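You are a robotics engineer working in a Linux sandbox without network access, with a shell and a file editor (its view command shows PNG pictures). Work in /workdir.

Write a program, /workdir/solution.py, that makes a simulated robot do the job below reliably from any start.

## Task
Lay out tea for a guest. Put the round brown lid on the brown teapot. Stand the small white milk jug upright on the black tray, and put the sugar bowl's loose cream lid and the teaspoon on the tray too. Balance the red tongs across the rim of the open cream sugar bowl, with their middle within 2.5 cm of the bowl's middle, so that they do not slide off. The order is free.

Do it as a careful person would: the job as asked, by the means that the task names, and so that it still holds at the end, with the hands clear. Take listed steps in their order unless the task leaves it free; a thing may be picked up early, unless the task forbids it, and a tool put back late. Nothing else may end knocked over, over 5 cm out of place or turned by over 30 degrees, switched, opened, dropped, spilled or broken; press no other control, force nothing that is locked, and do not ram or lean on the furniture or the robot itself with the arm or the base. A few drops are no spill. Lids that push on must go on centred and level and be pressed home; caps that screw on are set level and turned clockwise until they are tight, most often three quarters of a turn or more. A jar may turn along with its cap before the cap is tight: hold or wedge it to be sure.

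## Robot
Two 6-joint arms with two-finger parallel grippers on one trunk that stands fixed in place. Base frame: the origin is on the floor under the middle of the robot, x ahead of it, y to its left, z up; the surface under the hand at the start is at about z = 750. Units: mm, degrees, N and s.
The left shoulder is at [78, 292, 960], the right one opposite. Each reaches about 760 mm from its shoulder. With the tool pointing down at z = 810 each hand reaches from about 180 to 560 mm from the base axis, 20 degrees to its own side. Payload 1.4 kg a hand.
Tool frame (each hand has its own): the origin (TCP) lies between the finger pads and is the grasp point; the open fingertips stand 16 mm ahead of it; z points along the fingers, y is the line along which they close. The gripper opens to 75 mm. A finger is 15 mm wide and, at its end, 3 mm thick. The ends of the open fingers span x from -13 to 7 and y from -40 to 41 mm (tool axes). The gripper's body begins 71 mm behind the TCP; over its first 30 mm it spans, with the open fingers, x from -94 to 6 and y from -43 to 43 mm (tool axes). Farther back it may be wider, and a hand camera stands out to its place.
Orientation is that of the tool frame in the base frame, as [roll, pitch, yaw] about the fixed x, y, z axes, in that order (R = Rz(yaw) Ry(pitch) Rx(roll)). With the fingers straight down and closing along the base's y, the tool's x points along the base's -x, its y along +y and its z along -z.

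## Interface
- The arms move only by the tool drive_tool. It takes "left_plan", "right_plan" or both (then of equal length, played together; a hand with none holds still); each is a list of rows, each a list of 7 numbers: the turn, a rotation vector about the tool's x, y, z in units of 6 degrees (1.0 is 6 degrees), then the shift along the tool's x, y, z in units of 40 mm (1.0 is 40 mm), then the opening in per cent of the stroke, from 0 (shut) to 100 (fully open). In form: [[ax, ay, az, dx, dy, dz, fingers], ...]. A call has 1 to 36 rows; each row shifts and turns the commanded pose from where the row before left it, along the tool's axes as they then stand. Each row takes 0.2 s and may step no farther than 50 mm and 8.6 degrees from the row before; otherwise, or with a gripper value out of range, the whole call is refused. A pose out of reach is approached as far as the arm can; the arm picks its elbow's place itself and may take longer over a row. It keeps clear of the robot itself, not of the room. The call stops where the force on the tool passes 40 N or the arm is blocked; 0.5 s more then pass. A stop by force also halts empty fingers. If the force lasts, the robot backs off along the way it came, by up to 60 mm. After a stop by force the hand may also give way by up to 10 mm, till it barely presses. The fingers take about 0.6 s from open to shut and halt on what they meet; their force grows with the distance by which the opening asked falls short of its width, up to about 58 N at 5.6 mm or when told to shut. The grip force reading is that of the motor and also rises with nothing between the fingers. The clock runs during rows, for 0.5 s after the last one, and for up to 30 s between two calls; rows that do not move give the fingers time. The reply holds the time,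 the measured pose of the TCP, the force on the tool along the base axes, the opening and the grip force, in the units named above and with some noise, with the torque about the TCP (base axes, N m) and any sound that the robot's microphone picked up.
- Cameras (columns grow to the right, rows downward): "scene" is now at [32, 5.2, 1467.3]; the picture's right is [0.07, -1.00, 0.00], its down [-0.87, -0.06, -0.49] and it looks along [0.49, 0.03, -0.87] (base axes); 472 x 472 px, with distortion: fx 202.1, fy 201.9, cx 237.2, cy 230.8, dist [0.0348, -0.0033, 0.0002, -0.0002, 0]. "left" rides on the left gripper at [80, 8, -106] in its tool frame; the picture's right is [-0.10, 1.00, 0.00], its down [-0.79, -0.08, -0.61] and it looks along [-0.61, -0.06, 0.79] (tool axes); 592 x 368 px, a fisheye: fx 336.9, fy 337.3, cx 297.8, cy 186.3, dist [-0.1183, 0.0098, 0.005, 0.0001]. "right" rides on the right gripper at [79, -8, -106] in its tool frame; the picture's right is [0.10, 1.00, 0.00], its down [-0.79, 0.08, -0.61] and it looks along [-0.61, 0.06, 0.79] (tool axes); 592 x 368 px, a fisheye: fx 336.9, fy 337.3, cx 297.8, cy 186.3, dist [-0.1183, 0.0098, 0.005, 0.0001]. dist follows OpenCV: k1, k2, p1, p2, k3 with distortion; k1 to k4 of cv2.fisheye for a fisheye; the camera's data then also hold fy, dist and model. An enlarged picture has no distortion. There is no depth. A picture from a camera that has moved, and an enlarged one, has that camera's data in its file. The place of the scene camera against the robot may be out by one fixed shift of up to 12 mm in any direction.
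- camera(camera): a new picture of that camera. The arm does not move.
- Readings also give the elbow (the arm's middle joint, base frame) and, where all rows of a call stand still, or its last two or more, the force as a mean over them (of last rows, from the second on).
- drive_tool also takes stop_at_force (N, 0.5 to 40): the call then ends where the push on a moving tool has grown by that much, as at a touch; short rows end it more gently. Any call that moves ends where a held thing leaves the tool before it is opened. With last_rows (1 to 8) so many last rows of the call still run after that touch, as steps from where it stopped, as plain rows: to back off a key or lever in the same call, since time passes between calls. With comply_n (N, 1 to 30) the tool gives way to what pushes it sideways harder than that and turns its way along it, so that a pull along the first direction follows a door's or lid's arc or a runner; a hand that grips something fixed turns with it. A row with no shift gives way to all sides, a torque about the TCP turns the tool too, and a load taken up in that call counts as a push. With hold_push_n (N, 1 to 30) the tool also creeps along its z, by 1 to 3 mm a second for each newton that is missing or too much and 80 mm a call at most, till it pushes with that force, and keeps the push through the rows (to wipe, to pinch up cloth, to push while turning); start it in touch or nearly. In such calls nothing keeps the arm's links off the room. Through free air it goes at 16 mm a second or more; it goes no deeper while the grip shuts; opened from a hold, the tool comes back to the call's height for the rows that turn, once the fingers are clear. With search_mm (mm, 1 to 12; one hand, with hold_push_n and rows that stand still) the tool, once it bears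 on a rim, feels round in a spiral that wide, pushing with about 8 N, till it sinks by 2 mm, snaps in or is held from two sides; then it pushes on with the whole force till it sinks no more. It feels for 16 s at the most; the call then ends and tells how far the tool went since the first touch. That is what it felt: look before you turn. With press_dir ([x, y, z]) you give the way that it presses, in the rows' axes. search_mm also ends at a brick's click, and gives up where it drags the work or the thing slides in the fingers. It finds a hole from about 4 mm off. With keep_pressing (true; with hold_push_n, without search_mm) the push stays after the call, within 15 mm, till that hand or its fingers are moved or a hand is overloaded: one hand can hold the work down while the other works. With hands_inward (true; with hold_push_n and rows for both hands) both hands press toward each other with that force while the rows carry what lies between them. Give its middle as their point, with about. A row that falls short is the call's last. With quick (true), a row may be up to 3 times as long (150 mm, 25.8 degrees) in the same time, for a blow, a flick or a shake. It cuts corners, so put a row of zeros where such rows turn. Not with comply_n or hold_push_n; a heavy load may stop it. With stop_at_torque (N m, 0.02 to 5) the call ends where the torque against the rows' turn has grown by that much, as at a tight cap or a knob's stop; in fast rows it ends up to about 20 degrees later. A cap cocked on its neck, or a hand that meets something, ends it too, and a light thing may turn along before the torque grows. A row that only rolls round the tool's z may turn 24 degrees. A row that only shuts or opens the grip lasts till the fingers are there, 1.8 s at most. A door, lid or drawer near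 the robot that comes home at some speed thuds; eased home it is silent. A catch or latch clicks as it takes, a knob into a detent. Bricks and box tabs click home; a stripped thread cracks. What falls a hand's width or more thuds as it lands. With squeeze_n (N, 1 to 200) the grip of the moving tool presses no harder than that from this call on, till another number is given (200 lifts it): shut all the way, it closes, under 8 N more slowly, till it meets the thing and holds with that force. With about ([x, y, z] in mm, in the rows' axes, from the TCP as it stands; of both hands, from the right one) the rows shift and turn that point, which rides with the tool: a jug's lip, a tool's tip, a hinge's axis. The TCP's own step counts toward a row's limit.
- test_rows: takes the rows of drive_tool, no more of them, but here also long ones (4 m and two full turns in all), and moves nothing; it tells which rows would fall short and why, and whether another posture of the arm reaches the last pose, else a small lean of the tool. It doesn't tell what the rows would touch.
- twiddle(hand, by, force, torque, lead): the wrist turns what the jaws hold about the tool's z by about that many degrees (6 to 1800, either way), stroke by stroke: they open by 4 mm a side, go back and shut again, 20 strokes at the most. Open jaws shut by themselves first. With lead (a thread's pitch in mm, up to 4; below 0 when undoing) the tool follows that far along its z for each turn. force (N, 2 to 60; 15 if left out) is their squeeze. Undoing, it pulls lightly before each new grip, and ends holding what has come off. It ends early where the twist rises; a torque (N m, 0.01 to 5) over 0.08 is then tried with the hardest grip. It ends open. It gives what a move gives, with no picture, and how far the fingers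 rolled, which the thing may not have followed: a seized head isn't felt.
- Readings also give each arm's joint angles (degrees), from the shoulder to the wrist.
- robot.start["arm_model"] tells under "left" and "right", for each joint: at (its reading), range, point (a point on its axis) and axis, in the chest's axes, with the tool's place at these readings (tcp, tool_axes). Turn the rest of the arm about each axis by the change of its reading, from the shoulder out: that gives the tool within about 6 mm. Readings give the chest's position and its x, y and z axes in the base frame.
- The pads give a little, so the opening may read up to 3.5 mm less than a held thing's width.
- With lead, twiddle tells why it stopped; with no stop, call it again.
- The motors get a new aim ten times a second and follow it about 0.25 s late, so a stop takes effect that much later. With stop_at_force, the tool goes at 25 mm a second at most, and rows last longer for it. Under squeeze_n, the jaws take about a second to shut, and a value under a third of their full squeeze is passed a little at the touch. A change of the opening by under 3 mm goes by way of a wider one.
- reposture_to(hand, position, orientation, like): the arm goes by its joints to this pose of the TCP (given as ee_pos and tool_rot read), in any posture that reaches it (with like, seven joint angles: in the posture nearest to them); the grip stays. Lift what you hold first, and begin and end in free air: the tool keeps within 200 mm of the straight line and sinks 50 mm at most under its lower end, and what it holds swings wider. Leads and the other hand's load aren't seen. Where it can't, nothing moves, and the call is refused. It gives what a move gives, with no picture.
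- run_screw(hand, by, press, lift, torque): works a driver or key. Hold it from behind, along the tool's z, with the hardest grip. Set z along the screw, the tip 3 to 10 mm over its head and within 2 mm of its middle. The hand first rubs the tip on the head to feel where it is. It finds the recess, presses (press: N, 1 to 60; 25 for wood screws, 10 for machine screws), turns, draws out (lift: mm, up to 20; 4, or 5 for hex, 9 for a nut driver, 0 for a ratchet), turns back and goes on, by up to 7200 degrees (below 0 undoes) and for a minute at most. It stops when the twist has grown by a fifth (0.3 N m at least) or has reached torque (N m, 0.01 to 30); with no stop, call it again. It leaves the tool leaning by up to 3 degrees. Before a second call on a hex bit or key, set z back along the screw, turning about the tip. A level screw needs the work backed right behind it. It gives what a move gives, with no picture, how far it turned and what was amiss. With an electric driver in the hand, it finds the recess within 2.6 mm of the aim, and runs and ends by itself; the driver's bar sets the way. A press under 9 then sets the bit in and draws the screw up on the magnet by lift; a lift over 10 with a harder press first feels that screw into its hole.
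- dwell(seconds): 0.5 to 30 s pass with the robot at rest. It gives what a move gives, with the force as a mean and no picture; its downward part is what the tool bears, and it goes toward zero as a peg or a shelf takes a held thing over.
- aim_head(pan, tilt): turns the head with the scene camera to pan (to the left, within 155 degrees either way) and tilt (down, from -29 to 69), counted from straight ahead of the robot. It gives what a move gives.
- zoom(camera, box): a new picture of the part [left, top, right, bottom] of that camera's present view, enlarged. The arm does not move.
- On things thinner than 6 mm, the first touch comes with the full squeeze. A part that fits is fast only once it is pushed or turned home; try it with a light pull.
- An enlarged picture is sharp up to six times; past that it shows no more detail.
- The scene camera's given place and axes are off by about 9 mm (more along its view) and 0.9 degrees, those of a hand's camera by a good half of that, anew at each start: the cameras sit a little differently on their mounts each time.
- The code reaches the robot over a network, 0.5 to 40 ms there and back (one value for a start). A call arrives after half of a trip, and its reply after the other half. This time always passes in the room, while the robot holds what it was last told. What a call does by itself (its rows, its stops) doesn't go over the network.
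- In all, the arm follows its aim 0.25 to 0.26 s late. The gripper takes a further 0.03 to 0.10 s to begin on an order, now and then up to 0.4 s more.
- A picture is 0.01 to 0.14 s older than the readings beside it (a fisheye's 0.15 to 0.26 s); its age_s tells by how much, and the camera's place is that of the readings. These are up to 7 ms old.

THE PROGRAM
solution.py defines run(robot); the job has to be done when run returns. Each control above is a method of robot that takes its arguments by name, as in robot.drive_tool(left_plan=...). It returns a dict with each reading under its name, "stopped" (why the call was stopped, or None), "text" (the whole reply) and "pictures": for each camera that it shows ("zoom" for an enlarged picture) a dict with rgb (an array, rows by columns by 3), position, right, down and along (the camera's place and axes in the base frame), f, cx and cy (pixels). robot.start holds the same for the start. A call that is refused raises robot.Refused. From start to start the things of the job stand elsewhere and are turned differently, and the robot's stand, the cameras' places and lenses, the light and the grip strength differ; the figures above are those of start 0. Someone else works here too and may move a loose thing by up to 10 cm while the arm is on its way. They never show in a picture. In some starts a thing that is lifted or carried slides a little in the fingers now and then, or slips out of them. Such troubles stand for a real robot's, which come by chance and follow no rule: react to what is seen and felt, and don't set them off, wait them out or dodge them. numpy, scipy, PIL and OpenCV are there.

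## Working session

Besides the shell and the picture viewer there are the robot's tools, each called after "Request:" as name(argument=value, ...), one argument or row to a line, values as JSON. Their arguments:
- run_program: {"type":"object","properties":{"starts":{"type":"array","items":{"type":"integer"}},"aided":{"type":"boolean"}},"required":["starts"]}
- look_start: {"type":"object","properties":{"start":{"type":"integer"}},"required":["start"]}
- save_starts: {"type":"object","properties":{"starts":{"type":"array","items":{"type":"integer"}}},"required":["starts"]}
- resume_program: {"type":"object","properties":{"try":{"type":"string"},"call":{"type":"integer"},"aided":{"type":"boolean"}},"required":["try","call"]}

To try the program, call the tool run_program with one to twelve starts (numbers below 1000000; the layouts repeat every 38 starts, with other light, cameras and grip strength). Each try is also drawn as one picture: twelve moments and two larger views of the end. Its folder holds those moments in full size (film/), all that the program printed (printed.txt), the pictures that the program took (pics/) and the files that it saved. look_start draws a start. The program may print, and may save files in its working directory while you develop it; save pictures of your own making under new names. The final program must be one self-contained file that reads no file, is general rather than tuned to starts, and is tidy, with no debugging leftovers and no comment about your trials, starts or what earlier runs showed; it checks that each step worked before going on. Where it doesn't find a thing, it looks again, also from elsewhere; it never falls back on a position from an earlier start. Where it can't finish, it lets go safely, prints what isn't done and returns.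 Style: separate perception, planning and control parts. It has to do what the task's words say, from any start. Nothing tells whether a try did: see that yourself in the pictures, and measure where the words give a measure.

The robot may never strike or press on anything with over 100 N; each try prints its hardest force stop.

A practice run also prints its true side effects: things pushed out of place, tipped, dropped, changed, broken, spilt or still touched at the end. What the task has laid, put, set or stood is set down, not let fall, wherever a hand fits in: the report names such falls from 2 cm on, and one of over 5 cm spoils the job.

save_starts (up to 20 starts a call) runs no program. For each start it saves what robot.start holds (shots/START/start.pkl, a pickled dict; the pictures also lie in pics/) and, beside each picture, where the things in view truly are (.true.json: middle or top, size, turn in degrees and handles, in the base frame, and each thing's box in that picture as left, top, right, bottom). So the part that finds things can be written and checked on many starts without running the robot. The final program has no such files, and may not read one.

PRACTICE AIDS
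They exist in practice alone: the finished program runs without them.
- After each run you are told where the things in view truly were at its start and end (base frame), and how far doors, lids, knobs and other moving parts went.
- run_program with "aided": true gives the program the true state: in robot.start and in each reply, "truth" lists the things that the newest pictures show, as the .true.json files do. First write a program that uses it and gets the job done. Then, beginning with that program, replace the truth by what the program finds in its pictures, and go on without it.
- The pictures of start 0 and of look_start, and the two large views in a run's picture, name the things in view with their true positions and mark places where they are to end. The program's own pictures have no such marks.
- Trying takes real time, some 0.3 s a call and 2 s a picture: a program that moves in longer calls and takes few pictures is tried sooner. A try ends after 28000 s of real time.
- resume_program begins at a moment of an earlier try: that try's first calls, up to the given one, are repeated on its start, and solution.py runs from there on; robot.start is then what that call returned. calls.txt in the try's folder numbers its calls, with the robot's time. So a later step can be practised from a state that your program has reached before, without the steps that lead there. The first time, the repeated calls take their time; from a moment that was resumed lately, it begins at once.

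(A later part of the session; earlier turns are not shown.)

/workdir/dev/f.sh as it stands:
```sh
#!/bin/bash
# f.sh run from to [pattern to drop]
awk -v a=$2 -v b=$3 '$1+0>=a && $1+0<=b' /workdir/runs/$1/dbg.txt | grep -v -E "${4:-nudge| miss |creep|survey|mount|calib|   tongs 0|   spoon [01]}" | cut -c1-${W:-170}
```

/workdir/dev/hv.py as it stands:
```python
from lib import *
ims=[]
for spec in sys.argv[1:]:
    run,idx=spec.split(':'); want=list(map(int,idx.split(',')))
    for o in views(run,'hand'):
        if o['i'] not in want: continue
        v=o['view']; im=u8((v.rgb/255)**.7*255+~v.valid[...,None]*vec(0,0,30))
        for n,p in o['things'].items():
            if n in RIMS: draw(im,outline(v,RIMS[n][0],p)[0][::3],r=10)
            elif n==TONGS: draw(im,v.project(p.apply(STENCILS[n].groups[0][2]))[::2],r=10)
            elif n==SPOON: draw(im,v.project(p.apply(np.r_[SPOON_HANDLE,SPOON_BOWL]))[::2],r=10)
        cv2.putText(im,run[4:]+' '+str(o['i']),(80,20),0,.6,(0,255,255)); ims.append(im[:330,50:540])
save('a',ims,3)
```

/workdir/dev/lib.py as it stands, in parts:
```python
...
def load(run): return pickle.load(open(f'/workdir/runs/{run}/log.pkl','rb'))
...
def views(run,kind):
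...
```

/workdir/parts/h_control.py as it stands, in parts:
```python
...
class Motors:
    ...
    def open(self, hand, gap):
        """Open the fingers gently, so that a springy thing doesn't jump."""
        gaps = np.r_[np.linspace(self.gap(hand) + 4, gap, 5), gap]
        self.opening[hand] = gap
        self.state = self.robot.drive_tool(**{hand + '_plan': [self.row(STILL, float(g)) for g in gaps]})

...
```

Request:
run_program(
  starts=[156,157,158,159,160,161,162,163,164,165,166,167],
  aided=true,
)

```text
start 156: the program ran to its end; ended at 379 s after 383 calls; force stops 0; side effects: none; picture: runs/035_start156/film.png
truly, at the start (base frame, mm): teapot lid middle [543.0, 207.0, 770.0], turned -59.0 degrees; teapot middle [584.0, 436.0, 797.0], turned -60.0 degrees; milk jug middle [558.0, -10.0, 800.0], turned 0.0 degrees; tea tray top [377.0, -231.0, 755.0], turned -92.0 degrees; sugar bowl lid middle [579.0, 92.0, 768.0], turned -21.0 degrees; teaspoon middle [397.0, 38.0, 757.0], turned 168.0 degrees; tongs middle [384.0, 453.0, 765.0], turned -90.0 degrees; sugar bowl middle [327.0, 227.0, 782.0], turned -96.0 degrees; leather tray middle [377.0, -231.0, 761.0], turned -92.0 degrees; top desk drawer middle [459.0, 130.0, 613.0], slid to 0.0 (shut 0.0, open 360.0)
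truly, at the end (base frame, mm): teapot lid middle [586.0, 433.0, 854.0], turned -36.0 degrees; teapot middle [584.0, 436.0, 797.0], turned -60.0 degrees; milk jug middle [397.0, -330.0, 805.0], turned -16.0 degrees; tea tray top [377.0, -231.0, 755.0], turned -92.0 degrees; sugar bowl lid middle [342.0, -150.0, 773.0], turned -57.0 degrees; teaspoon middle [399.0, -228.0, 762.0], turned -147.0 degrees; tongs middle [322.0, 222.0, 824.0], turned 165.0 degrees; sugar bowl middle [327.0, 227.0, 782.0], turned -96.0 degrees; leather tray middle [377.0, -231.0, 761.0], turned -92.0 degrees; tea bag middle [547.0, -460.0, 760.0]
truly, parts that move: top desk drawer slides from 0 (shut) to 360 (open) mm: 0 at the start, 0 to 0 on the way, 0 at the end; kettle lid turns from 0 (shut) to 80 (open) degrees: 0 at the start, 0 to 0 on the way, 0 at the end; kettle switch turns from 0 (shut) to 14 (open) degrees: 0 at the start, 0 to 0 on the way, 0 at the end; kettle lid button slides from 0 (shut) to 3 (open) mm: -0 at the start, -0 to -0 on the way, -0 at the end; desk light switch rocker turns from -7 (shut) to 7 (open) degrees: 7 at the start, 7 to 7 on the way, 7 at the end; earbud case lid turns from 0 (shut) to 100 (open) degrees: -0 at the start, -0 to -0 on the way, -0 at the end; middle desk drawer slides from 0 (shut) to 360 (open) mm: 0 at the start, 0 to 0 on the way, 0 at the end
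Tea is laid out.

start 157: the program ran to its end; ended at 483 s after 505 calls; force stops 0; side effects: none; picture: runs/035_start157/film.png
truly, at the start (base frame, mm): teapot lid middle [541.0, 201.0, 770.0], turned 142.0 degrees; teapot middle [666.0, 440.0, 797.0], turned 172.0 degrees; milk jug middle [499.0, -25.0, 800.0], turned -100.0 degrees; tea tray top [410.0, -270.0, 755.0], turned -90.0 degrees; sugar bowl lid middle [624.0, 41.0, 768.0], turned -13.0 degrees; teaspoon middle [295.0, -35.0, 757.0], turned -133.0 degrees; tongs middle [389.0, 434.0, 765.0], turned -90.0 degrees; sugar bowl middle [337.0, 131.0, 782.0], turned 69.0 degrees; leather tray middle [410.0, -270.0, 761.0], turned -90.0 degrees; top desk drawer middle [459.0, 80.0, 613.0], slid to 0.0 (shut 0.0, open 360.0)
truly, at the end (base frame, mm): teapot lid middle [665.0, 440.0, 854.0], turned 164.0 degrees; teapot middle [666.0, 440.0, 797.0], turned 172.0 degrees; milk jug middle [414.0, -349.0, 805.0], turned -172.0 degrees; tea tray top [410.0, -270.0, 755.0], turned -90.0 degrees; sugar bowl lid middle [378.0, -178.0, 773.0], turned 7.0 degrees; teaspoon middle [409.0, -248.0, 762.0], turned -173.0 degrees; tongs middle [329.0, 129.0, 824.0], turned 148.0 degrees; sugar bowl middle [337.0, 131.0, 782.0], turned 69.0 degrees; leather tray middle [410.0, -270.0, 761.0], turned -90.0 degrees; tea bag middle [547.0, -510.0, 760.0]
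truly, parts that move: top desk drawer slides from 0 (shut) to 360 (open) mm: 0 at the start, 0 to 0 on the way, 0 at the end; kettle lid turns from 0 (shut) to 80 (open) degrees: 0 at the start, 0 to 0 on the way, 0 at the end; kettle switch turns from 0 (shut) to 14 (open) degrees: 0 at the start, 0 to 0 on the way, 0 at the end; desk light switch rocker turns from -7 (shut) to 7 (open) degrees: 7 at the start, 7 to 7 on the way, 7 at the end; kettle lid button slides from 0 (shut) to 3 (open) mm: -0 at the start, -0 to -0 on the way, -0 at the end; earbud case lid turns from 0 (shut) to 100 (open) degrees: -0 at the start, -0 to -0 on the way, -0 at the end; middle desk drawer slides from 0 (shut) to 360 (open) mm: 0 at the start, 0 to 0 on the way, 0 at the end
Moving the teapot lid: the fingers do not hold the teapot lid.
Moving the sugar bowl lid: the left arm was stopped.
Tea is laid out.

start 158: the program ran to its end; ended at 382 s after 384 calls; force stops 0; side effects: none; picture: runs/035_start158/film.png
truly, at the start (base frame, mm): teapot lid middle [548.0, 118.0, 770.0], turned 102.0 degrees; teapot middle [603.0, 380.0, 797.0], turned -94.0 degrees; milk jug middle [558.0, -60.0, 800.0], turned 0.0 degrees; tea tray top [340.0, -292.0, 755.0], turned 94.0 degrees; sugar bowl lid middle [661.0, 59.0, 768.0], turned -20.0 degrees; teaspoon middle [451.0, 78.0, 757.0], turned -68.0 degrees; tongs middle [471.0, 301.0, 765.0], turned -90.0 degrees; sugar bowl middle [313.0, 125.0, 782.0], turned 150.0 degrees; leather tray middle [340.0, -292.0, 761.0], turned 94.0 degrees; top desk drawer middle [459.0, 80.0, 613.0], slid to 0.0 (shut 0.0, open 360.0)
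truly, at the end (base frame, mm): teapot lid middle [605.0, 378.0, 854.0], turned 130.0 degrees; teapot middle [603.0, 380.0, 797.0], turned -94.0 degrees; milk jug middle [393.0, -396.0, 805.0], turned -19.0 degrees; tea tray top [340.0, -292.0, 755.0], turned 94.0 degrees; sugar bowl lid middle [321.0, -213.0, 773.0], turned -62.0 degrees; teaspoon middle [347.0, -317.0, 762.0], turned -177.0 degrees; tongs middle [316.0, 128.0, 824.0], turned -36.0 degrees; sugar bowl middle [313.0, 125.0, 782.0], turned 150.0 degrees; leather tray middle [340.0, -292.0, 761.0], turned 94.0 degrees; tea bag middle [547.0, -510.0, 760.0]
truly, parts that move: top desk drawer slides from 0 (shut) to 360 (open) mm: 0 at the start, 0 to 0 on the way, 0 at the end; kettle lid turns from 0 (shut) to 80 (open) degrees: 0 at the start, 0 to 0 on the way, 0 at the end; kettle switch turns from 0 (shut) to 14 (open) degrees: 0 at the start, 0 to 0 on the way, 0 at the end; kettle lid button slides from 0 (shut) to 3 (open) mm: -0 at the start, -0 to -0 on the way, -0 at the end; desk light switch rocker turns from -7 (shut) to 7 (open) degrees: 7 at the start, 7 to 7 on the way, 7 at the end; earbud case lid turns from 0 (shut) to 100 (open) degrees: -0 at the start, -0 to -0 on the way, -0 at the end; middle desk drawer slides from 0 (shut) to 360 (open) mm: 0 at the start, 0 to 0 on the way, 0 at the end
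Moving the milk jug: the hand camera does not find the milk jug.
Tea is laid out.

start 159: the program ran to its end; ended at 341 s after 349 calls; force stops 0; side effects: none; picture: runs/035_start159/film.png
truly, at the start (base frame, mm): teapot lid middle [502.0, 160.0, 770.0], turned -60.0 degrees; teapot middle [590.0, 328.0, 797.0], turned -176.0 degrees; milk jug middle [586.0, -112.0, 800.0], turned 93.0 degrees; tea tray top [350.0, -253.0, 755.0], turned -82.0 degrees; sugar bowl lid middle [623.0, 120.0, 768.0], turned 124.0 degrees; teaspoon middle [314.0, -35.0, 757.0], turned -2.0 degrees; tongs middle [343.0, 251.0, 765.0], turned -90.0 degrees; sugar bowl middle [292.0, 64.0, 782.0], turned 113.0 degrees; leather tray middle [350.0, -253.0, 761.0], turned -82.0 degrees; top desk drawer middle [459.0, 30.0, 613.0], slid to 0.0 (shut 0.0, open 360.0)
truly, at the end (base frame, mm): teapot lid middle [589.0, 329.0, 854.0], turned -40.0 degrees; teapot middle [590.0, 328.0, 797.0], turned -176.0 degrees; milk jug middle [390.0, -329.0, 805.0], turned 18.0 degrees; tea tray top [350.0, -252.0, 755.0], turned -82.0 degrees; sugar bowl lid middle [322.0, -176.0, 773.0], turned 79.0 degrees; teaspoon middle [352.0, -255.0, 762.0], turned -14.0 degrees; tongs middle [296.0, 65.0, 824.0], turned -57.0 degrees; sugar bowl middle [292.0, 64.0, 782.0], turned 113.0 degrees; leather tray middle [350.0, -252.0, 761.0], turned -82.0 degrees; tea bag middle [547.0, -560.0, 760.0]
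truly, parts that move: top desk drawer slides from 0 (shut) to 360 (open) mm: 0 at the start, 0 to 0 on the way, 0 at the end; kettle lid button slides from 0 (shut) to 3 (open) mm: -0 at the start, -0 to -0 on the way, -0 at the end; kettle lid turns from 0 (shut) to 80 (open) degrees: 0 at the start, 0 to 0 on the way, 0 at the end; kettle switch turns from 0 (shut) to 14 (open) degrees: 0 at the start, 0 to 0 on the way, 0 at the end; desk light switch rocker turns from -7 (shut) to 7 (open) degrees: 7 at the start, 7 to 7 on the way, 7 at the end; earbud case lid turns from 0 (shut) to 100 (open) degrees: -0 at the start, -0 to -0 on the way, -0 at the end; middle desk drawer slides from 0 (shut) to 360 (open) mm: 0 at the start, 0 to 0 on the way, 0 at the end
Tea is laid out.

start 160: the program ran to its end; ended at 361 s after 371 calls; force stops 0; side effects: none; picture: runs/035_start160/film.png
truly, at the start (base frame, mm): teapot lid middle [510.0, 230.0, 770.0], turned -90.0 degrees; teapot middle [577.0, 383.0, 797.0], turned -8.0 degrees; milk jug middle [524.0, -26.0, 800.0], turned 137.0 degrees; tea tray top [410.0, -270.0, 755.0], turned -90.0 degrees; sugar bowl lid middle [563.0, 126.0, 768.0], turned 35.0 degrees; teaspoon middle [310.0, 97.0, 757.0], turned -8.0 degrees; tongs middle [354.0, 441.0, 765.0], turned -90.0 degrees; sugar bowl middle [311.0, 226.0, 782.0], turned 149.0 degrees; leather tray middle [410.0, -270.0, 761.0], turned -90.0 degrees; top desk drawer middle [459.0, 80.0, 613.0], slid to 0.0 (shut 0.0, open 360.0)
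truly, at the end (base frame, mm): teapot lid middle [580.0, 383.0, 854.0], turned -53.0 degrees; teapot middle [577.0, 383.0, 797.0], turned -8.0 degrees; milk jug middle [429.0, -356.0, 805.0], turned 176.0 degrees; tea tray top [410.0, -270.0, 755.0], turned -90.0 degrees; sugar bowl lid middle [376.0, -192.0, 773.0], turned -3.0 degrees; teaspoon middle [430.0, -275.0, 762.0], turned 26.0 degrees; tongs middle [307.0, 222.0, 824.0], turned 164.0 degrees; sugar bowl middle [311.0, 226.0, 782.0], turned 149.0 degrees; leather tray middle [410.0, -270.0, 761.0], turned -90.0 degrees; tea bag middle [547.0, -510.0, 760.0]
truly, parts that move: top desk drawer slides from 0 (shut) to 360 (open) mm: 0 at the start, 0 to 0 on the way, 0 at the end; kettle lid turns from 0 (shut) to 80 (open) degrees: 0 at the start, 0 to 0 on the way, 0 at the end; kettle switch turns from 0 (shut) to 14 (open) degrees: 0 at the start, 0 to 0 on the way, 0 at the end; desk light switch rocker turns from -7 (shut) to 7 (open) degrees: 7 at the start, 7 to 7 on the way, 7 at the end; kettle lid button slides from 0 (shut) to 3 (open) mm: -0 at the start, -0 to -0 on the way, -0 at the end; earbud case lid turns from 0 (shut) to 100 (open) degrees: -0 at the start, -0 to -0 on the way, -0 at the end; middle desk drawer slides from 0 (shut) to 360 (open) mm: 0 at the start, 0 to 0 on the way, 0 at the end
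Tea is laid out.

start 161: the program ran to its end; ended at 338 s after 351 calls; force stops 0; side effects: none; picture: runs/035_start161/film.png
truly, at the start (base frame, mm): teapot lid middle [540.0, 182.0, 770.0], turned -170.0 degrees; teapot middle [491.0, 370.0, 797.0], turned 79.0 degrees; milk jug middle [520.0, -45.0, 800.0], turned 0.0 degrees; tea tray top [360.0, -270.0, 755.0], turned -90.0 degrees; sugar bowl lid middle [533.0, 70.0, 768.0], turned 97.0 degrees; teaspoon middle [263.0, -32.0, 757.0], turned -24.0 degrees; tongs middle [357.0, 326.0, 765.0], turned -90.0 degrees; sugar bowl middle [345.0, 115.0, 782.0], turned 41.0 degrees; leather tray middle [360.0, -270.0, 761.0], turned -90.0 degrees; mobile phone middle [563.0, 579.0, 755.0], turned -84.0 degrees; cleaning cloth middle [645.0, -261.0, 755.0], its own corners [[497.0, -212.0, 751.0], [633.0, -395.0, 751.0], [776.0, -320.0, 754.0], [644.0, -142.0, 773.0]], 66% lying open; top desk drawer middle [409.0, 80.0, 613.0], slid to 0.0 (shut 0.0, open 360.0)
truly, at the end (base frame, mm): teapot lid middle [494.0, 374.0, 854.0], turned -147.0 degrees; teapot middle [491.0, 370.0, 797.0], turned 79.0 degrees; milk jug middle [393.0, -360.0, 805.0], turned -42.0 degrees; tea tray top [360.0, -270.0, 755.0], turned -90.0 degrees; sugar bowl lid middle [324.0, -193.0, 773.0], turned 73.0 degrees; teaspoon middle [364.0, -291.0, 762.0], turned -176.0 degrees; tongs middle [338.0, 112.0, 824.0], turned 148.0 degrees; sugar bowl middle [345.0, 115.0, 782.0], turned 41.0 degrees; leather tray middle [360.0, -270.0, 761.0], turned -90.0 degrees; tea bag middle [497.0, -510.0, 760.0]; tea bag middle [560.0, -508.0, 760.0]; bamboo dish middle [560.0, -508.0, 757.0], turned -89.0 degrees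; mobile phone middle [563.0, 579.0, 755.0], turned -84.0 degrees
truly, parts that move: top desk drawer slides from 0 (shut) to 360 (open) mm: 0 at the start, 0 to 0 on the way, 0 at the end; kettle lid turns from 0 (shut) to 80 (open) degrees: 0 at the start, 0 to 0 on the way, 0 at the end; kettle switch turns from 0 (shut) to 14 (open) degrees: 0 at the start, 0 to 0 on the way, 0 at the end; desk light switch rocker turns from -7 (shut) to 7 (open) degrees: 7 at the start, 7 to 7 on the way, 7 at the end; kettle lid button slides from 0 (shut) to 3 (open) mm: -0 at the start, -0 to -0 on the way, -0 at the end; earbud case lid turns from 0 (shut) to 100 (open) degrees: -0 at the start, -0 to -0 on the way, -0 at the end; middle desk drawer slides from 0 (shut) to 360 (open) mm: 0 at the start, 0 to 0 on the way, 0 at the end
Tea is laid out.

start 162: the program ran to its end; ended at 458 s after 453 calls; force stops 0; side effects: none; picture: runs/035_start162/film.png
truly, at the start (base frame, mm): teapot lid middle [576.0, 179.0, 770.0], turned 115.0 degrees; teapot middle [577.0, 350.0, 797.0], turned 0.0 degrees; milk jug middle [538.0, -68.0, 800.0], turned 94.0 degrees; tea tray top [332.0, -256.0, 755.0], turned 97.0 degrees; sugar bowl lid middle [535.0, 68.0, 768.0], turned -79.0 degrees; teaspoon middle [404.0, 21.0, 757.0], turned 93.0 degrees; tongs middle [379.0, 464.0, 765.0], turned -90.0 degrees; sugar bowl middle [312.0, 206.0, 782.0], turned 9.0 degrees; leather tray middle [332.0, -256.0, 761.0], turned 97.0 degrees; top desk drawer middle [409.0, 80.0, 613.0], slid to 0.0 (shut 0.0, open 360.0); stoneware cup middle [719.0, 275.0, 785.0], turned 44.0 degrees; stoneware cup middle [719.0, 187.0, 785.0], turned 111.0 degrees; mobile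 phone middle [563.0, 579.0, 755.0], turned -84.0 degrees
truly, at the end (base frame, mm): teapot lid middle [508.0, 350.0, 854.0], turned 119.0 degrees; teapot middle [503.0, 349.0, 797.0], turned 1.0 degrees; milk jug middle [357.0, -337.0, 805.0], turned 12.0 degrees; tea tray top [333.0, -261.0, 755.0], turned 97.0 degrees; sugar bowl lid middle [313.0, -188.0, 773.0], turned -115.0 degrees; teaspoon middle [334.0, -278.0, 762.0], turned 2.0 degrees; tongs middle [304.0, 202.0, 824.0], turned 161.0 degrees; sugar bowl middle [312.0, 206.0, 782.0], turned 9.0 degrees; leather tray middle [333.0, -261.0, 761.0], turned 97.0 degrees; tea bag middle [497.0, -510.0, 760.0]; tea bag middle [560.0, -508.0, 760.0]; bamboo dish middle [560.0, -508.0, 757.0], turned -89.0 degrees; mobile phone middle [563.0, 579.0, 755.0], turned -84.0 degrees
truly, parts that move: top desk drawer slides from 0 (shut) to 360 (open) mm: 0 at the start, 0 to 0 on the way, 0 at the end; kettle lid turns from 0 (shut) to 80 (open) degrees: 0 at the start, 0 to 0 on the way, 0 at the end; kettle lid button slides from 0 (shut) to 3 (open) mm: -0 at the start, -0 to -0 on the way, -0 at the end; kettle switch turns from 0 (shut) to 14 (open) degrees: 0 at the start, 0 to 0 on the way, 0 at the end; desk light switch rocker turns from -7 (shut) to 7 (open) degrees: 7 at the start, 7 to 7 on the way, 7 at the end; earbud case lid turns from 0 (shut) to 100 (open) degrees: -0 at the start, -0 to -0 on the way, -0 at the end; middle desk drawer slides from 0 (shut) to 360 (open) mm: 0 at the start, 0 to 0 on the way, 0 at the end
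Moving the teapot lid: the teapot is not where it was.
Tea is laid out.

start 163: the program ran to its end; ended at 503 s after 523 calls; force stops 0; side effects: none; picture: runs/035_start163/film.png
truly, at the start (base frame, mm): teapot lid middle [560.0, 196.0, 770.0], turned 8.0 degrees; teapot middle [577.0, 350.0, 797.0], turned 0.0 degrees; milk jug middle [562.0, -59.0, 800.0], turned -14.0 degrees; tea tray top [290.0, -322.0, 755.0], turned 88.0 degrees; sugar bowl lid middle [552.0, 86.0, 768.0], turned 95.0 degrees; teaspoon middle [247.0, 47.0, 757.0], turned -49.0 degrees; tongs middle [394.0, 277.0, 765.0], turned -90.0 degrees; sugar bowl middle [417.0, 127.0, 782.0], turned 173.0 degrees; leather tray middle [290.0, -322.0, 761.0], turned 88.0 degrees; mobile phone middle [563.0, 579.0, 755.0], turned -84.0 degrees; top desk drawer middle [409.0, 80.0, 613.0], slid to 0.0 (shut 0.0, open 360.0); cleaning cloth middle [645.0, -261.0, 755.0], its own corners [[497.0, -212.0, 751.0], [633.0, -395.0, 751.0], [776.0, -320.0, 754.0], [644.0, -142.0, 773.0]], 66% lying open
truly, at the end (base frame, mm): teapot lid middle [510.0, 289.0, 854.0], turned -52.0 degrees; teapot middle [508.0, 287.0, 797.0], turned 6.0 degrees; milk jug middle [328.0, -421.0, 805.0], turned 22.0 degrees; tea tray top [290.0, -322.0, 755.0], turned 88.0 degrees; sugar bowl lid middle [263.0, -246.0, 773.0], turned -1.0 degrees; teaspoon middle [312.0, -327.0, 762.0], turned -135.0 degrees; tongs middle [415.0, 125.0, 824.0], turned 156.0 degrees; sugar bowl middle [416.0, 127.0, 782.0], turned 170.0 degrees; leather tray middle [290.0, -322.0, 761.0], turned 88.0 degrees; tea bag middle [497.0, -510.0, 760.0]; tea bag middle [560.0, -508.0, 760.0]; bamboo dish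 middle [560.0, -508.0, 757.0], turned -89.0 degrees; mobile phone middle [563.0, 579.0, 755.0], turned -84.0 degrees
truly, parts that move: top desk drawer slides from 0 (shut) to 360 (open) mm: 0 at the start, 0 to 0 on the way, 0 at the end; kettle lid turns from 0 (shut) to 80 (open) degrees: 0 at the start, 0 to 0 on the way, 0 at the end; kettle switch turns from 0 (shut) to 14 (open) degrees: 0 at the start, 0 to 0 on the way, 0 at the end; desk light switch rocker turns from -7 (shut) to 7 (open) degrees: 7 at the start, 7 to 7 on the way, 7 at the end; kettle lid button slides from 0 (shut) to 3 (open) mm: -0 at the start, -0 to -0 on the way, -0 at the end; earbud case lid turns from 0 (shut) to 100 (open) degrees: -0 at the start, -0 to -0 on the way, -0 at the end; middle desk drawer slides from 0 (shut) to 360 (open) mm: 0 at the start, 0 to 0 on the way, 0 at the end
Moving the teapot lid: the teapot is not where it was.
Moving the tongs: they have slid in the fingers.
Moving the tongs: they have slid in the fingers.
Tea is laid out.

start 164: the program ran to its end; ended at 402 s after 417 calls; force stops 0; side effects: none; picture: runs/035_start164/film.png
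truly, at the start (base frame, mm): teapot lid middle [512.0, 322.0, 770.0], turned -48.0 degrees; teapot middle [704.0, 439.0, 797.0], turned -6.0 degrees; milk jug middle [545.0, -44.0, 800.0], turned -2.0 degrees; tea tray top [410.0, -270.0, 755.0], turned -90.0 degrees; sugar bowl lid middle [643.0, 61.0, 768.0], turned -82.0 degrees; teaspoon middle [336.0, -37.0, 757.0], turned 144.0 degrees; tongs middle [372.0, 368.0, 765.0], turned -90.0 degrees; sugar bowl middle [327.0, 174.0, 782.0], turned 158.0 degrees; leather tray middle [410.0, -270.0, 761.0], turned -90.0 degrees; top desk drawer middle [459.0, 80.0, 613.0], slid to 0.0 (shut 0.0, open 360.0)
truly, at the end (base frame, mm): teapot lid middle [708.0, 440.0, 854.0], turned -36.0 degrees; teapot middle [704.0, 439.0, 797.0], turned -6.0 degrees; milk jug middle [441.0, -358.0, 805.0], turned -41.0 degrees; tea tray top [410.0, -270.0, 755.0], turned -90.0 degrees; sugar bowl lid middle [376.0, -194.0, 773.0], turned -105.0 degrees; teaspoon middle [431.0, -270.0, 762.0], turned -154.0 degrees; tongs middle [326.0, 178.0, 824.0], turned -25.0 degrees; sugar bowl middle [327.0, 174.0, 782.0], turned 158.0 degrees; leather tray middle [410.0, -270.0, 761.0], turned -90.0 degrees; tea bag middle [547.0, -510.0, 760.0]
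truly, parts that move: top desk drawer slides from 0 (shut) to 360 (open) mm: 0 at the start, 0 to 0 on the way, 0 at the end; kettle lid turns from 0 (shut) to 80 (open) degrees: 0 at the start, 0 to 0 on the way, 0 at the end; kettle switch turns from 0 (shut) to 14 (open) degrees: 0 at the start, 0 to 0 on the way, 0 at the end; desk light switch rocker turns from -7 (shut) to 7 (open) degrees: 7 at the start, 7 to 7 on the way, 7 at the end; kettle lid button slides from 0 (shut) to 3 (open) mm: -0 at the start, -0 to -0 on the way, -0 at the end; middle desk drawer slides from 0 (shut) to 360 (open) mm: 0 at the start, 0 to 0 on the way, 0 at the end; earbud case lid turns from 0 (shut) to 100 (open) degrees: -0 at the start, -0 to -0 on the way, -0 at the end
Moving the sugar bowl lid: the fingers do not hold the sugar bowl lid.
Tea is laid out.

start 165: the program ran to its end; ended at 366 s after 386 calls; force stops 0; side effects: none; picture: runs/035_start165/film.png
truly, at the start (base frame, mm): teapot lid middle [522.0, 265.0, 770.0], turned -160.0 degrees; teapot middle [643.0, 306.0, 797.0], turned 90.0 degrees; milk jug middle [608.0, -60.0, 800.0], turned -47.0 degrees; tea tray top [410.0, -320.0, 755.0], turned -90.0 degrees; sugar bowl lid middle [645.0, 116.0, 768.0], turned -139.0 degrees; teaspoon middle [410.0, -54.0, 757.0], turned -100.0 degrees; tongs middle [444.0, 329.0, 765.0], turned -90.0 degrees; sugar bowl middle [391.0, 135.0, 782.0], turned -16.0 degrees; leather tray middle [410.0, -320.0, 761.0], turned -90.0 degrees; top desk drawer middle [459.0, 30.0, 613.0], slid to 0.0 (shut 0.0, open 360.0); mobile phone middle [613.0, 529.0, 755.0], turned -84.0 degrees
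truly, at the end (base frame, mm): teapot lid middle [641.0, 310.0, 854.0], turned -156.0 degrees; teapot middle [643.0, 306.0, 797.0], turned 90.0 degrees; milk jug middle [453.0, -411.0, 805.0], turned -39.0 degrees; tea tray top [410.0, -320.0, 755.0], turned -90.0 degrees; sugar bowl lid middle [382.0, -244.0, 773.0], turned 177.0 degrees; teaspoon middle [417.0, -338.0, 762.0], turned 173.0 degrees; tongs middle [385.0, 131.0, 824.0], turned 153.0 degrees; sugar bowl middle [391.0, 135.0, 782.0], turned -16.0 degrees; leather tray middle [410.0, -320.0, 761.0], turned -90.0 degrees; tea bag middle [547.0, -560.0, 760.0]
truly, parts that move: top desk drawer slides from 0 (shut) to 360 (open) mm: 0 at the start, 0 to 0 on the way, 0 at the end; kettle lid turns from 0 (shut) to 80 (open) degrees: 0 at the start, 0 to 0 on the way, 0 at the end; kettle switch turns from 0 (shut) to 14 (open) degrees: 0 at the start, 0 to 0 on the way, 0 at the end; kettle lid button slides from 0 (shut) to 3 (open) mm: -0 at the start, -0 to -0 on the way, -0 at the end; desk light switch rocker turns from -7 (shut) to 7 (open) degrees: 7 at the start, 7 to 7 on the way, 7 at the end; earbud case lid turns from 0 (shut) to 100 (open) degrees: -0 at the start, -0 to -0 on the way, -0 at the end; middle desk drawer slides from 0 (shut) to 360 (open) mm: 0 at the start, 0 to 0 on the way, 0 at the end
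Tea is laid out.

start 166: the program ran to its end; ended at 374 s after 389 calls; force stops 0; side effects: none; picture: runs/035_start166/film.png
truly, at the start (base frame, mm): teapot lid middle [617.0, 255.0, 770.0], turned -19.0 degrees; teapot middle [633.0, 432.0, 797.0], turned 86.0 degrees; milk jug middle [572.0, -1.0, 800.0], turned -7.0 degrees; tea tray top [410.0, -220.0, 755.0], turned -90.0 degrees; sugar bowl lid middle [520.0, 143.0, 768.0], turned -76.0 degrees; teaspoon middle [369.0, -4.0, 757.0], turned -18.0 degrees; tongs middle [389.0, 379.0, 765.0], turned -90.0 degrees; sugar bowl middle [357.0, 185.0, 782.0], turned -68.0 degrees; leather tray middle [410.0, -220.0, 761.0], turned -90.0 degrees; top desk drawer middle [459.0, 130.0, 613.0], slid to 0.0 (shut 0.0, open 360.0)
truly, at the end (base frame, mm): teapot lid middle [633.0, 436.0, 854.0], turned -2.0 degrees; teapot middle [633.0, 432.0, 797.0], turned 86.0 degrees; milk jug middle [444.0, -310.0, 805.0], turned -39.0 degrees; tea tray top [410.0, -220.0, 755.0], turned -90.0 degrees; sugar bowl lid middle [377.0, -142.0, 773.0], turned -130.0 degrees; teaspoon middle [428.0, -218.0, 762.0], turned 34.0 degrees; tongs middle [346.0, 183.0, 824.0], turned 159.0 degrees; sugar bowl middle [357.0, 185.0, 782.0], turned -68.0 degrees; leather tray middle [410.0, -220.0, 761.0], turned -90.0 degrees; tea bag middle [547.0, -460.0, 760.0]
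truly, parts that move: top desk drawer slides from 0 (shut) to 360 (open) mm: 0 at the start, 0 to 0 on the way, 0 at the end; kettle lid turns from 0 (shut) to 80 (open) degrees: 0 at the start, 0 to 0 on the way, 0 at the end; kettle lid button slides from 0 (shut) to 3 (open) mm: -0 at the start, -0 to -0 on the way, -0 at the end; kettle switch turns from 0 (shut) to 14 (open) degrees: 0 at the start, 0 to 0 on the way, 0 at the end; desk light switch rocker turns from -7 (shut) to 7 (open) degrees: 7 at the start, 7 to 7 on the way, 7 at the end; earbud case lid turns from 0 (shut) to 100 (open) degrees: -0 at the start, -0 to -0 on the way, -0 at the end; middle desk drawer slides from 0 (shut) to 360 (open) mm: 0 at the start, 0 to 0 on the way, 0 at the end
Moving the sugar bowl lid: the hand camera does not find the sugar bowl lid.
Tea is laid out.

start 167: the program ran to its end; ended at 449 s after 472 calls; force stops 0; side effects: none; picture: runs/035_start167/film.png
truly, at the start (base frame, mm): teapot lid middle [665.0, 198.0, 770.0], turned -1.0 degrees; teapot middle [582.0, 364.0, 797.0], turned 24.0 degrees; milk jug middle [676.0, 44.0, 800.0], turned -58.0 degrees; tea tray top [404.0, -222.0, 755.0], turned -92.0 degrees; sugar bowl lid middle [548.0, 103.0, 768.0], turned -5.0 degrees; teaspoon middle [372.0, -6.0, 757.0], turned 9.0 degrees; tongs middle [411.0, 440.0, 765.0], turned -90.0 degrees; sugar bowl middle [355.0, 156.0, 782.0], turned -51.0 degrees; leather tray middle [404.0, -222.0, 761.0], turned -92.0 degrees; top desk drawer middle [509.0, 80.0, 613.0], slid to 0.0 (shut 0.0, open 360.0)
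truly, at the end (base frame, mm): teapot lid middle [586.0, 366.0, 854.0], turned 15.0 degrees; teapot middle [582.0, 364.0, 797.0], turned 24.0 degrees; milk jug middle [438.0, -308.0, 805.0], turned -46.0 degrees; tea tray top [404.0, -222.0, 755.0], turned -92.0 degrees; sugar bowl lid middle [374.0, -142.0, 773.0], turned -28.0 degrees; teaspoon middle [430.0, -222.0, 762.0], turned 28.0 degrees; tongs middle [347.0, 154.0, 824.0], turned 154.0 degrees; sugar bowl middle [355.0, 156.0, 782.0], turned -51.0 degrees; leather tray middle [404.0, -222.0, 761.0], turned -92.0 degrees; tea bag middle [597.0, -510.0, 760.0]
truly, parts that move: top desk drawer slides from 0 (shut) to 360 (open) mm: 0 at the start, 0 to 0 on the way, 0 at the end; kettle lid turns from 0 (shut) to 80 (open) degrees: 0 at the start, 0 to 0 on the way, 0 at the end; kettle switch turns from 0 (shut) to 14 (open) degrees: 0 at the start, 0 to 0 on the way, 0 at the end; desk light switch rocker turns from -7 (shut) to 7 (open) degrees: 7 at the start, 7 to 7 on the way, 7 at the end; kettle lid button slides from 0 (shut) to 3 (open) mm: -0 at the start, -0 to -0 on the way, -0 at the end; earbud case lid turns from 0 (shut) to 100 (open) degrees: -0 at the start, -0 to -0 on the way, -0 at the end; middle desk drawer slides from 0 (shut) to 360 (open) mm: 0 at the start, 0 to 0 on the way, 0 at the end
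Moving the teaspoon: the hand camera does not find the teaspoon.
Tea is laid out.
```

```bash
cd /workdir; for s in 157 158 163 166 167; do echo == $s; grep -B5 -A2 SETBACK runs/035_start$s/dbg.txt | grep -v -E 'nudge|^--' | cut -c1-200; done; echo; dev/f.sh 035_start162 0 999 | grep -E "TRUE tray|MOVE|touch|SETB"
```

```text
== 157
68        TRUE teapot lid [540. 201. 797.   0.] 142.0 
69 69.1   held 0.81 [-0.7 -0.3 11.1] tilt [ 0.12 -0.24 -0.12]
69 69.1 carry 1.83 [664.08 437.78 834.  ] 86.7
70        TRUE teapot lid [518. 225. 770.   0.] 151.0 
70 71.6       stop: stopped in row 8 (left hand): the held thing left the tool; the commanded pose is now the measured one
70 71.6 SETBACK the fingers do not hold the teapot lid
left hand out of reach, approached as far as the arm can: row 11 (row 11: the arm is stretched; short by 8.0 mm and 1.0 degrees)
right_ee_pos: [222.8, -480.0, 999.7]
right_tool_rot: [179.8, -0.2, 135.3]
right_wrist_force: [0.0, -0.2, -0.1]
right_
221 207.6 SETBACK the left arm was stopped
222 208.4       stop: 35.0]
== 158
238 233.9   spoon 0.94
238 233.9 survey 8 59 {'tray': [341.1, -296.7, 750.0, 94.5], 'sugar bowl': [312.9, 120.6, 750.0, 0.0], 'milk jug': [541.0, -65.5, 750.0, 0.0], 'sugar bowl lid': [321.2, -218.1, 755.0, 0.0], 'teapot': 
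238 233.9 MOVE milk jug right 3.65 True 25.0 [536.96 -66.68 837.06] [ 348.96 -396.36  755.  ]
239        TRUE milk jug [611. -73. 800.   0.] 1.0 
241 245.5   locate milk jug 0.12 [-11.03  19.63   3.21] [-0.01 -0.01]
241 245.5 SETBACK the hand camera does not find the milk jug
== 163
84        TRUE teapot lid [582. 348. 877.   0.] 25.0 [ 72.21  62.8  877.  ]
85        TRUE teapot lid [582. 349. 877.   0.] 25.0 [ 72.21  63.8  877.  ]
86 84.3   held 0.88 [-6.28 -0.11 11.96] tilt [ 0.11 -0.42 -0.07]
86 84.3   locate teapot 0.2 [ 27.95   0.41 -15.27] [0. 0.]
86 84.3 SETBACK the teapot is not where it was
87        TRUE teapot lid [580. 349. 877.   1.] 25.0 [ 70.21  63.8  877.  ]
409        TRUE tongs [390. 277. 791.   1.] -89.0 
411 393.2   held [ 3.  0. -3.] 0.02
411 393.2 carry 4.38 [424.84 132.94 809.  ] 3.86
412        TRUE tongs [421. 132. 847.  11.] -151.0 
414 400.8   held [-18.  -4.  -2.] 0.05
414 400.8 SETBACK they have slid in the fingers
415        TRUE tongs [421. 132. 853.  11.] -151.0 
478        TRUE tongs [422. 134. 852.   0.] -154.0 
480 457.5   held [-1. -1.  2.] 0.01
480 457.5 carry 0.25 [428.17 130.95 809.  ] 0.96
481        TRUE tongs [414. 137. 861.   2.] 149.0 
483 464.5   held [33. 12.  6.] 0.09
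483 464.5 SETBACK they have slid in the fingers
484        TRUE tongs [413. 137. 864.   2.] 149.0 
== 166
117        TRUE sugar bowl lid [554. 142. 768.   0.] -75.0 
118        TRUE sugar bowl lid [571. 141. 768.   0.] -75.0 
119 118.5   locate sugar bowl lid 0.15 [-12.71  -5.51  -4.58] [ 0. -0.]
119 118.5   tipped 0.27 [ 15.53 -13.1   12.92] [ 0.22 -0.18]
119 118.5 SETBACK the hand camera does not find the sugar bowl lid
== 167
195        TRUE teaspoon [432. -23. 757.  13.] 13.0 
199 199.3   locate teaspoon 0.19 [ 7.78 -4.89  0.  ] 0.57
199 199.3 SETBACK the hand camera does not find the teaspoon

58 80.9 MOVE teapot lid left 2.16 True 30.0 [574.17 177.16 791.66] [586.04 347.6  834.  ]
96 118.8 SETBACK the teapot is not where it was
114 137.2   touch -0.59
132 148.7 MOVE teapot lid left 2.08 True 30.0 [574.29 176.18 791.66] [512.49 347.42 834.  ]
203 213.7 MOVE sugar bowl lid left 2.36 True 25.0 [533.2   67.14 789.06] [ 307.74 -182.32  755.  ]
247 262.2   touch 7.64
265 275.6 MOVE teaspoon right 2.95 True 10.0 [404.85  14.49 767.85] [ 336.09 -279.89  755.  ]
312 328.2   touch -4.07
329 338.4 MOVE milk jug right 3.3 True 25.0 [539.17 -93.59 837.06] [ 343.03 -342.9   755.  ]
374 388.9   touch 1.97
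391 399.0 MOVE tongs left 4.09 True 0.0 [377.33 479.11 774.  ] [318.26 209.99 809.  ]
435 447.0   touch -8.01
```

```bash
cd /workdir; dev/f.sh 035_start163 380 530 | cut -c1-120 | awk '!/TRUE/ || NR%3==0'; echo; dev/f.sh 035_start157 170 260 | grep -v "^right_\|^left_" | cut -c1-170 | awk '!/TRUE/ || NR%3==0'; echo; grep "TRUE tea tray" runs/035_start162/dbg.txt | head; grep survey runs/035_start162/dbg.txt | cut -c1-70
```

```text
383 362.9 MOVE tongs left 9.59 True -5.0 [392.99 322.19 773.96] [424.2  132.63 809.  ]
391 378.1   locate tongs 0.62 [-2.44  0.    0.  ] 0.0
396 381.3   locate tongs 0.61 [-0.67  0.89  0.  ] -0.43
400 384.2 pad at [37.03  5.75 15.14] 750.0
401 386.9 gap 14.9
407        TRUE tongs [388. 276. 782.   1.] -89.0 
411 393.2   held [ 3.  0. -3.] 0.02
411 393.2 carry 4.38 [424.84 132.94 809.  ] 3.86
414 400.8   held [-18.  -4.  -2.] 0.05
414 400.8 SETBACK they have slid in the fingers
416        TRUE tongs [420. 132. 857.  11.] -152.0 
422        TRUE tongs [423. 131. 851.  12.] -152.0 
425        TRUE tongs [422. 132. 839.  11.] -152.0 
428        TRUE tongs [420. 131. 836.   8.] -152.0 
430        TRUE tongs [419. 130. 832.   4.] -152.0 
433        TRUE tongs [424. 133. 827.   4.] -152.0 
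438        TRUE tongs [427. 125. 824.   0.] -146.0 
454 428.9 MOVE tongs left 0.64 True 10.0 [433.4  135.98 832.85] [428.17 130.95 809.  ]
458 439.5   locate tongs 0.62 [1.56 1.56 0.  ] -0.71
463 442.7   locate tongs 0.61 [0.67 1.11 0.  ] -0.57
468 446.4 pad at [-0.21 -0.09 10.41] 809.0
469 449.8 gap 13.6
474        TRUE tongs [420. 135. 831.   1.] -154.0 
477        TRUE tongs [421. 134. 846.   1.] -154.0 
480 457.5   held [-1. -1.  2.] 0.01
480 457.5 carry 0.25 [428.17 130.95 809.  ] 0.96
483 464.5   held [33. 12.  6.] 0.09
483 464.5 SETBACK they have slid in the fingers
486        TRUE tongs [413. 136. 872.   2.] 149.0 
487 467.8 carry 0.48 [433.18 135.83 809.  ] 0.0
490 474.5   held [-1.  0. -1.] 0.13
490 474.5 carry 0.33 [433.18 135.83 809.  ] 0.0
493 481.5   held [ 1.  1. -2.] 0.14
493 481.5   locate sugar bowl 0.82 [-0.79  0.75  2.  ] [-0. -0.]
495        TRUE tongs [420. 135. 851.   1.] 149.0 
498        TRUE tongs [420. 136. 840.   1.] 149.0 
501        TRUE tongs [420. 137. 829.   1.] 149.0 
505 490.7   touch -2.98
508        TRUE tongs [419. 134. 826.   5.] 156.0 

175 161.4   check lid 0.63 1.15 0.65 1.71
189 169.3 MOVE sugar bowl lid left 7.13 True 45.0 [616.75  40.64 787.07] [ 406.49 -196.    755.  ]
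196 185.7   locate sugar bowl lid 0.76 [-1.17 -0.95  1.62] [0.   0.01]
202 190.1   locate sugar bowl lid 0.78 [-1.22 -2.43  0.28] [0.01 0.  ]
209 195.5 pad at [1.12 0.04 9.55] 751.91
210 197.4 gap 18.6
215        TRUE sugar bowl lid [620.  42. 777.   1.] -13.0 
218        TRUE sugar bowl lid [626.  39. 794.   0.] -13.0 
220 204.6   held 0.82 [ 0.11 -0.65 10.75] tilt [-0.32 -0.36  0.32]
220 204.6 carry 5.95 [ 406.49 -196.    755.  ] 60.6
221        TRUE sugar bowl lid [ 584. -107.  875.    0.] -22.0 
221 207.6       stop: .1]
221 207.6 SETBACK the left arm was stopped
222 208.4       stop: 35.0]
223 209.1       stop: 36.0]
223 209.1 carry 1.18 [622.54  36.57 750.  ] 0.0
226 215.7   held 0.78 [ 0.42 -0.92 10.66] tilt [ 0.05  0.38 -0.05]
227        TRUE sugar bowl lid [622.  43. 778.   1.] -13.0 
230        TRUE sugar bowl lid [628.  42. 778.   1.] -13.0 
234        TRUE sugar bowl lid [628.  42. 769.   1.] -14.0 
234 222.0   touch 2.18
253 237.0 MOVE teaspoon right 1.87 True 10.0 [291.97 -38.11 767.85] [ 406.62 -256.67  755.  ]

50 49.9 survey 7 11 {'tray': [334.0, -260.0, 750.0, 96.0], 'sugar bowl
132 148.7 survey 8 6 {'tray': [333.8, -259.8, 750.0, 96.0], 'sugar bow
203 213.7 survey 8 13 {'tray': [334.0, -260.0, 750.0, 96.0], 'sugar bo
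265 275.6 survey 8 27 {'tray': [334.0, -260.0, 750.0, 96.0], 'sugar bo
329 338.4 survey 8 53 {'tray': [334.7, -263.3, 750.0, 96.0], 'sugar bo
391 399.0 survey 8 63 {'tray': [334.9, -264.9, 750.0, 96.0], 'sugar bo
453 457.6 survey 8 57 {'tray': [334.9, -264.7, 750.0, 96.0], 'sugar bo
```

```bash
cd /workdir/dev; python3 hv.py 035_start163:402,414,470,480,483,490; grep -n "gap" ../runs/035_start163/dbg.txt | tail -2; python3 - <<'EOF'
import pickle
print([(o['i'],o['load']) for o in pickle.load(open('/workdir/runs/035_start163/views.pkl','rb')) if o['kind']=='hand' and o['i']>385])
EOF
```

```text
428:401 386.9 gap 14.9
507:469 449.8 gap 13.6
[(391, None), (396, None), (403, 'tongs'), (411, 'tongs'), (414, 'tongs'), (458, None), (463, None), (471, 'tongs'), (480, 'tongs'), (483, 'tongs'), (490, 'tongs'), (493, 'tongs')]
```

```bash
cd /workdir/dev; python3 hv.py 035_start163:403,411,414,471,480,483
```

```text
(no output)
```

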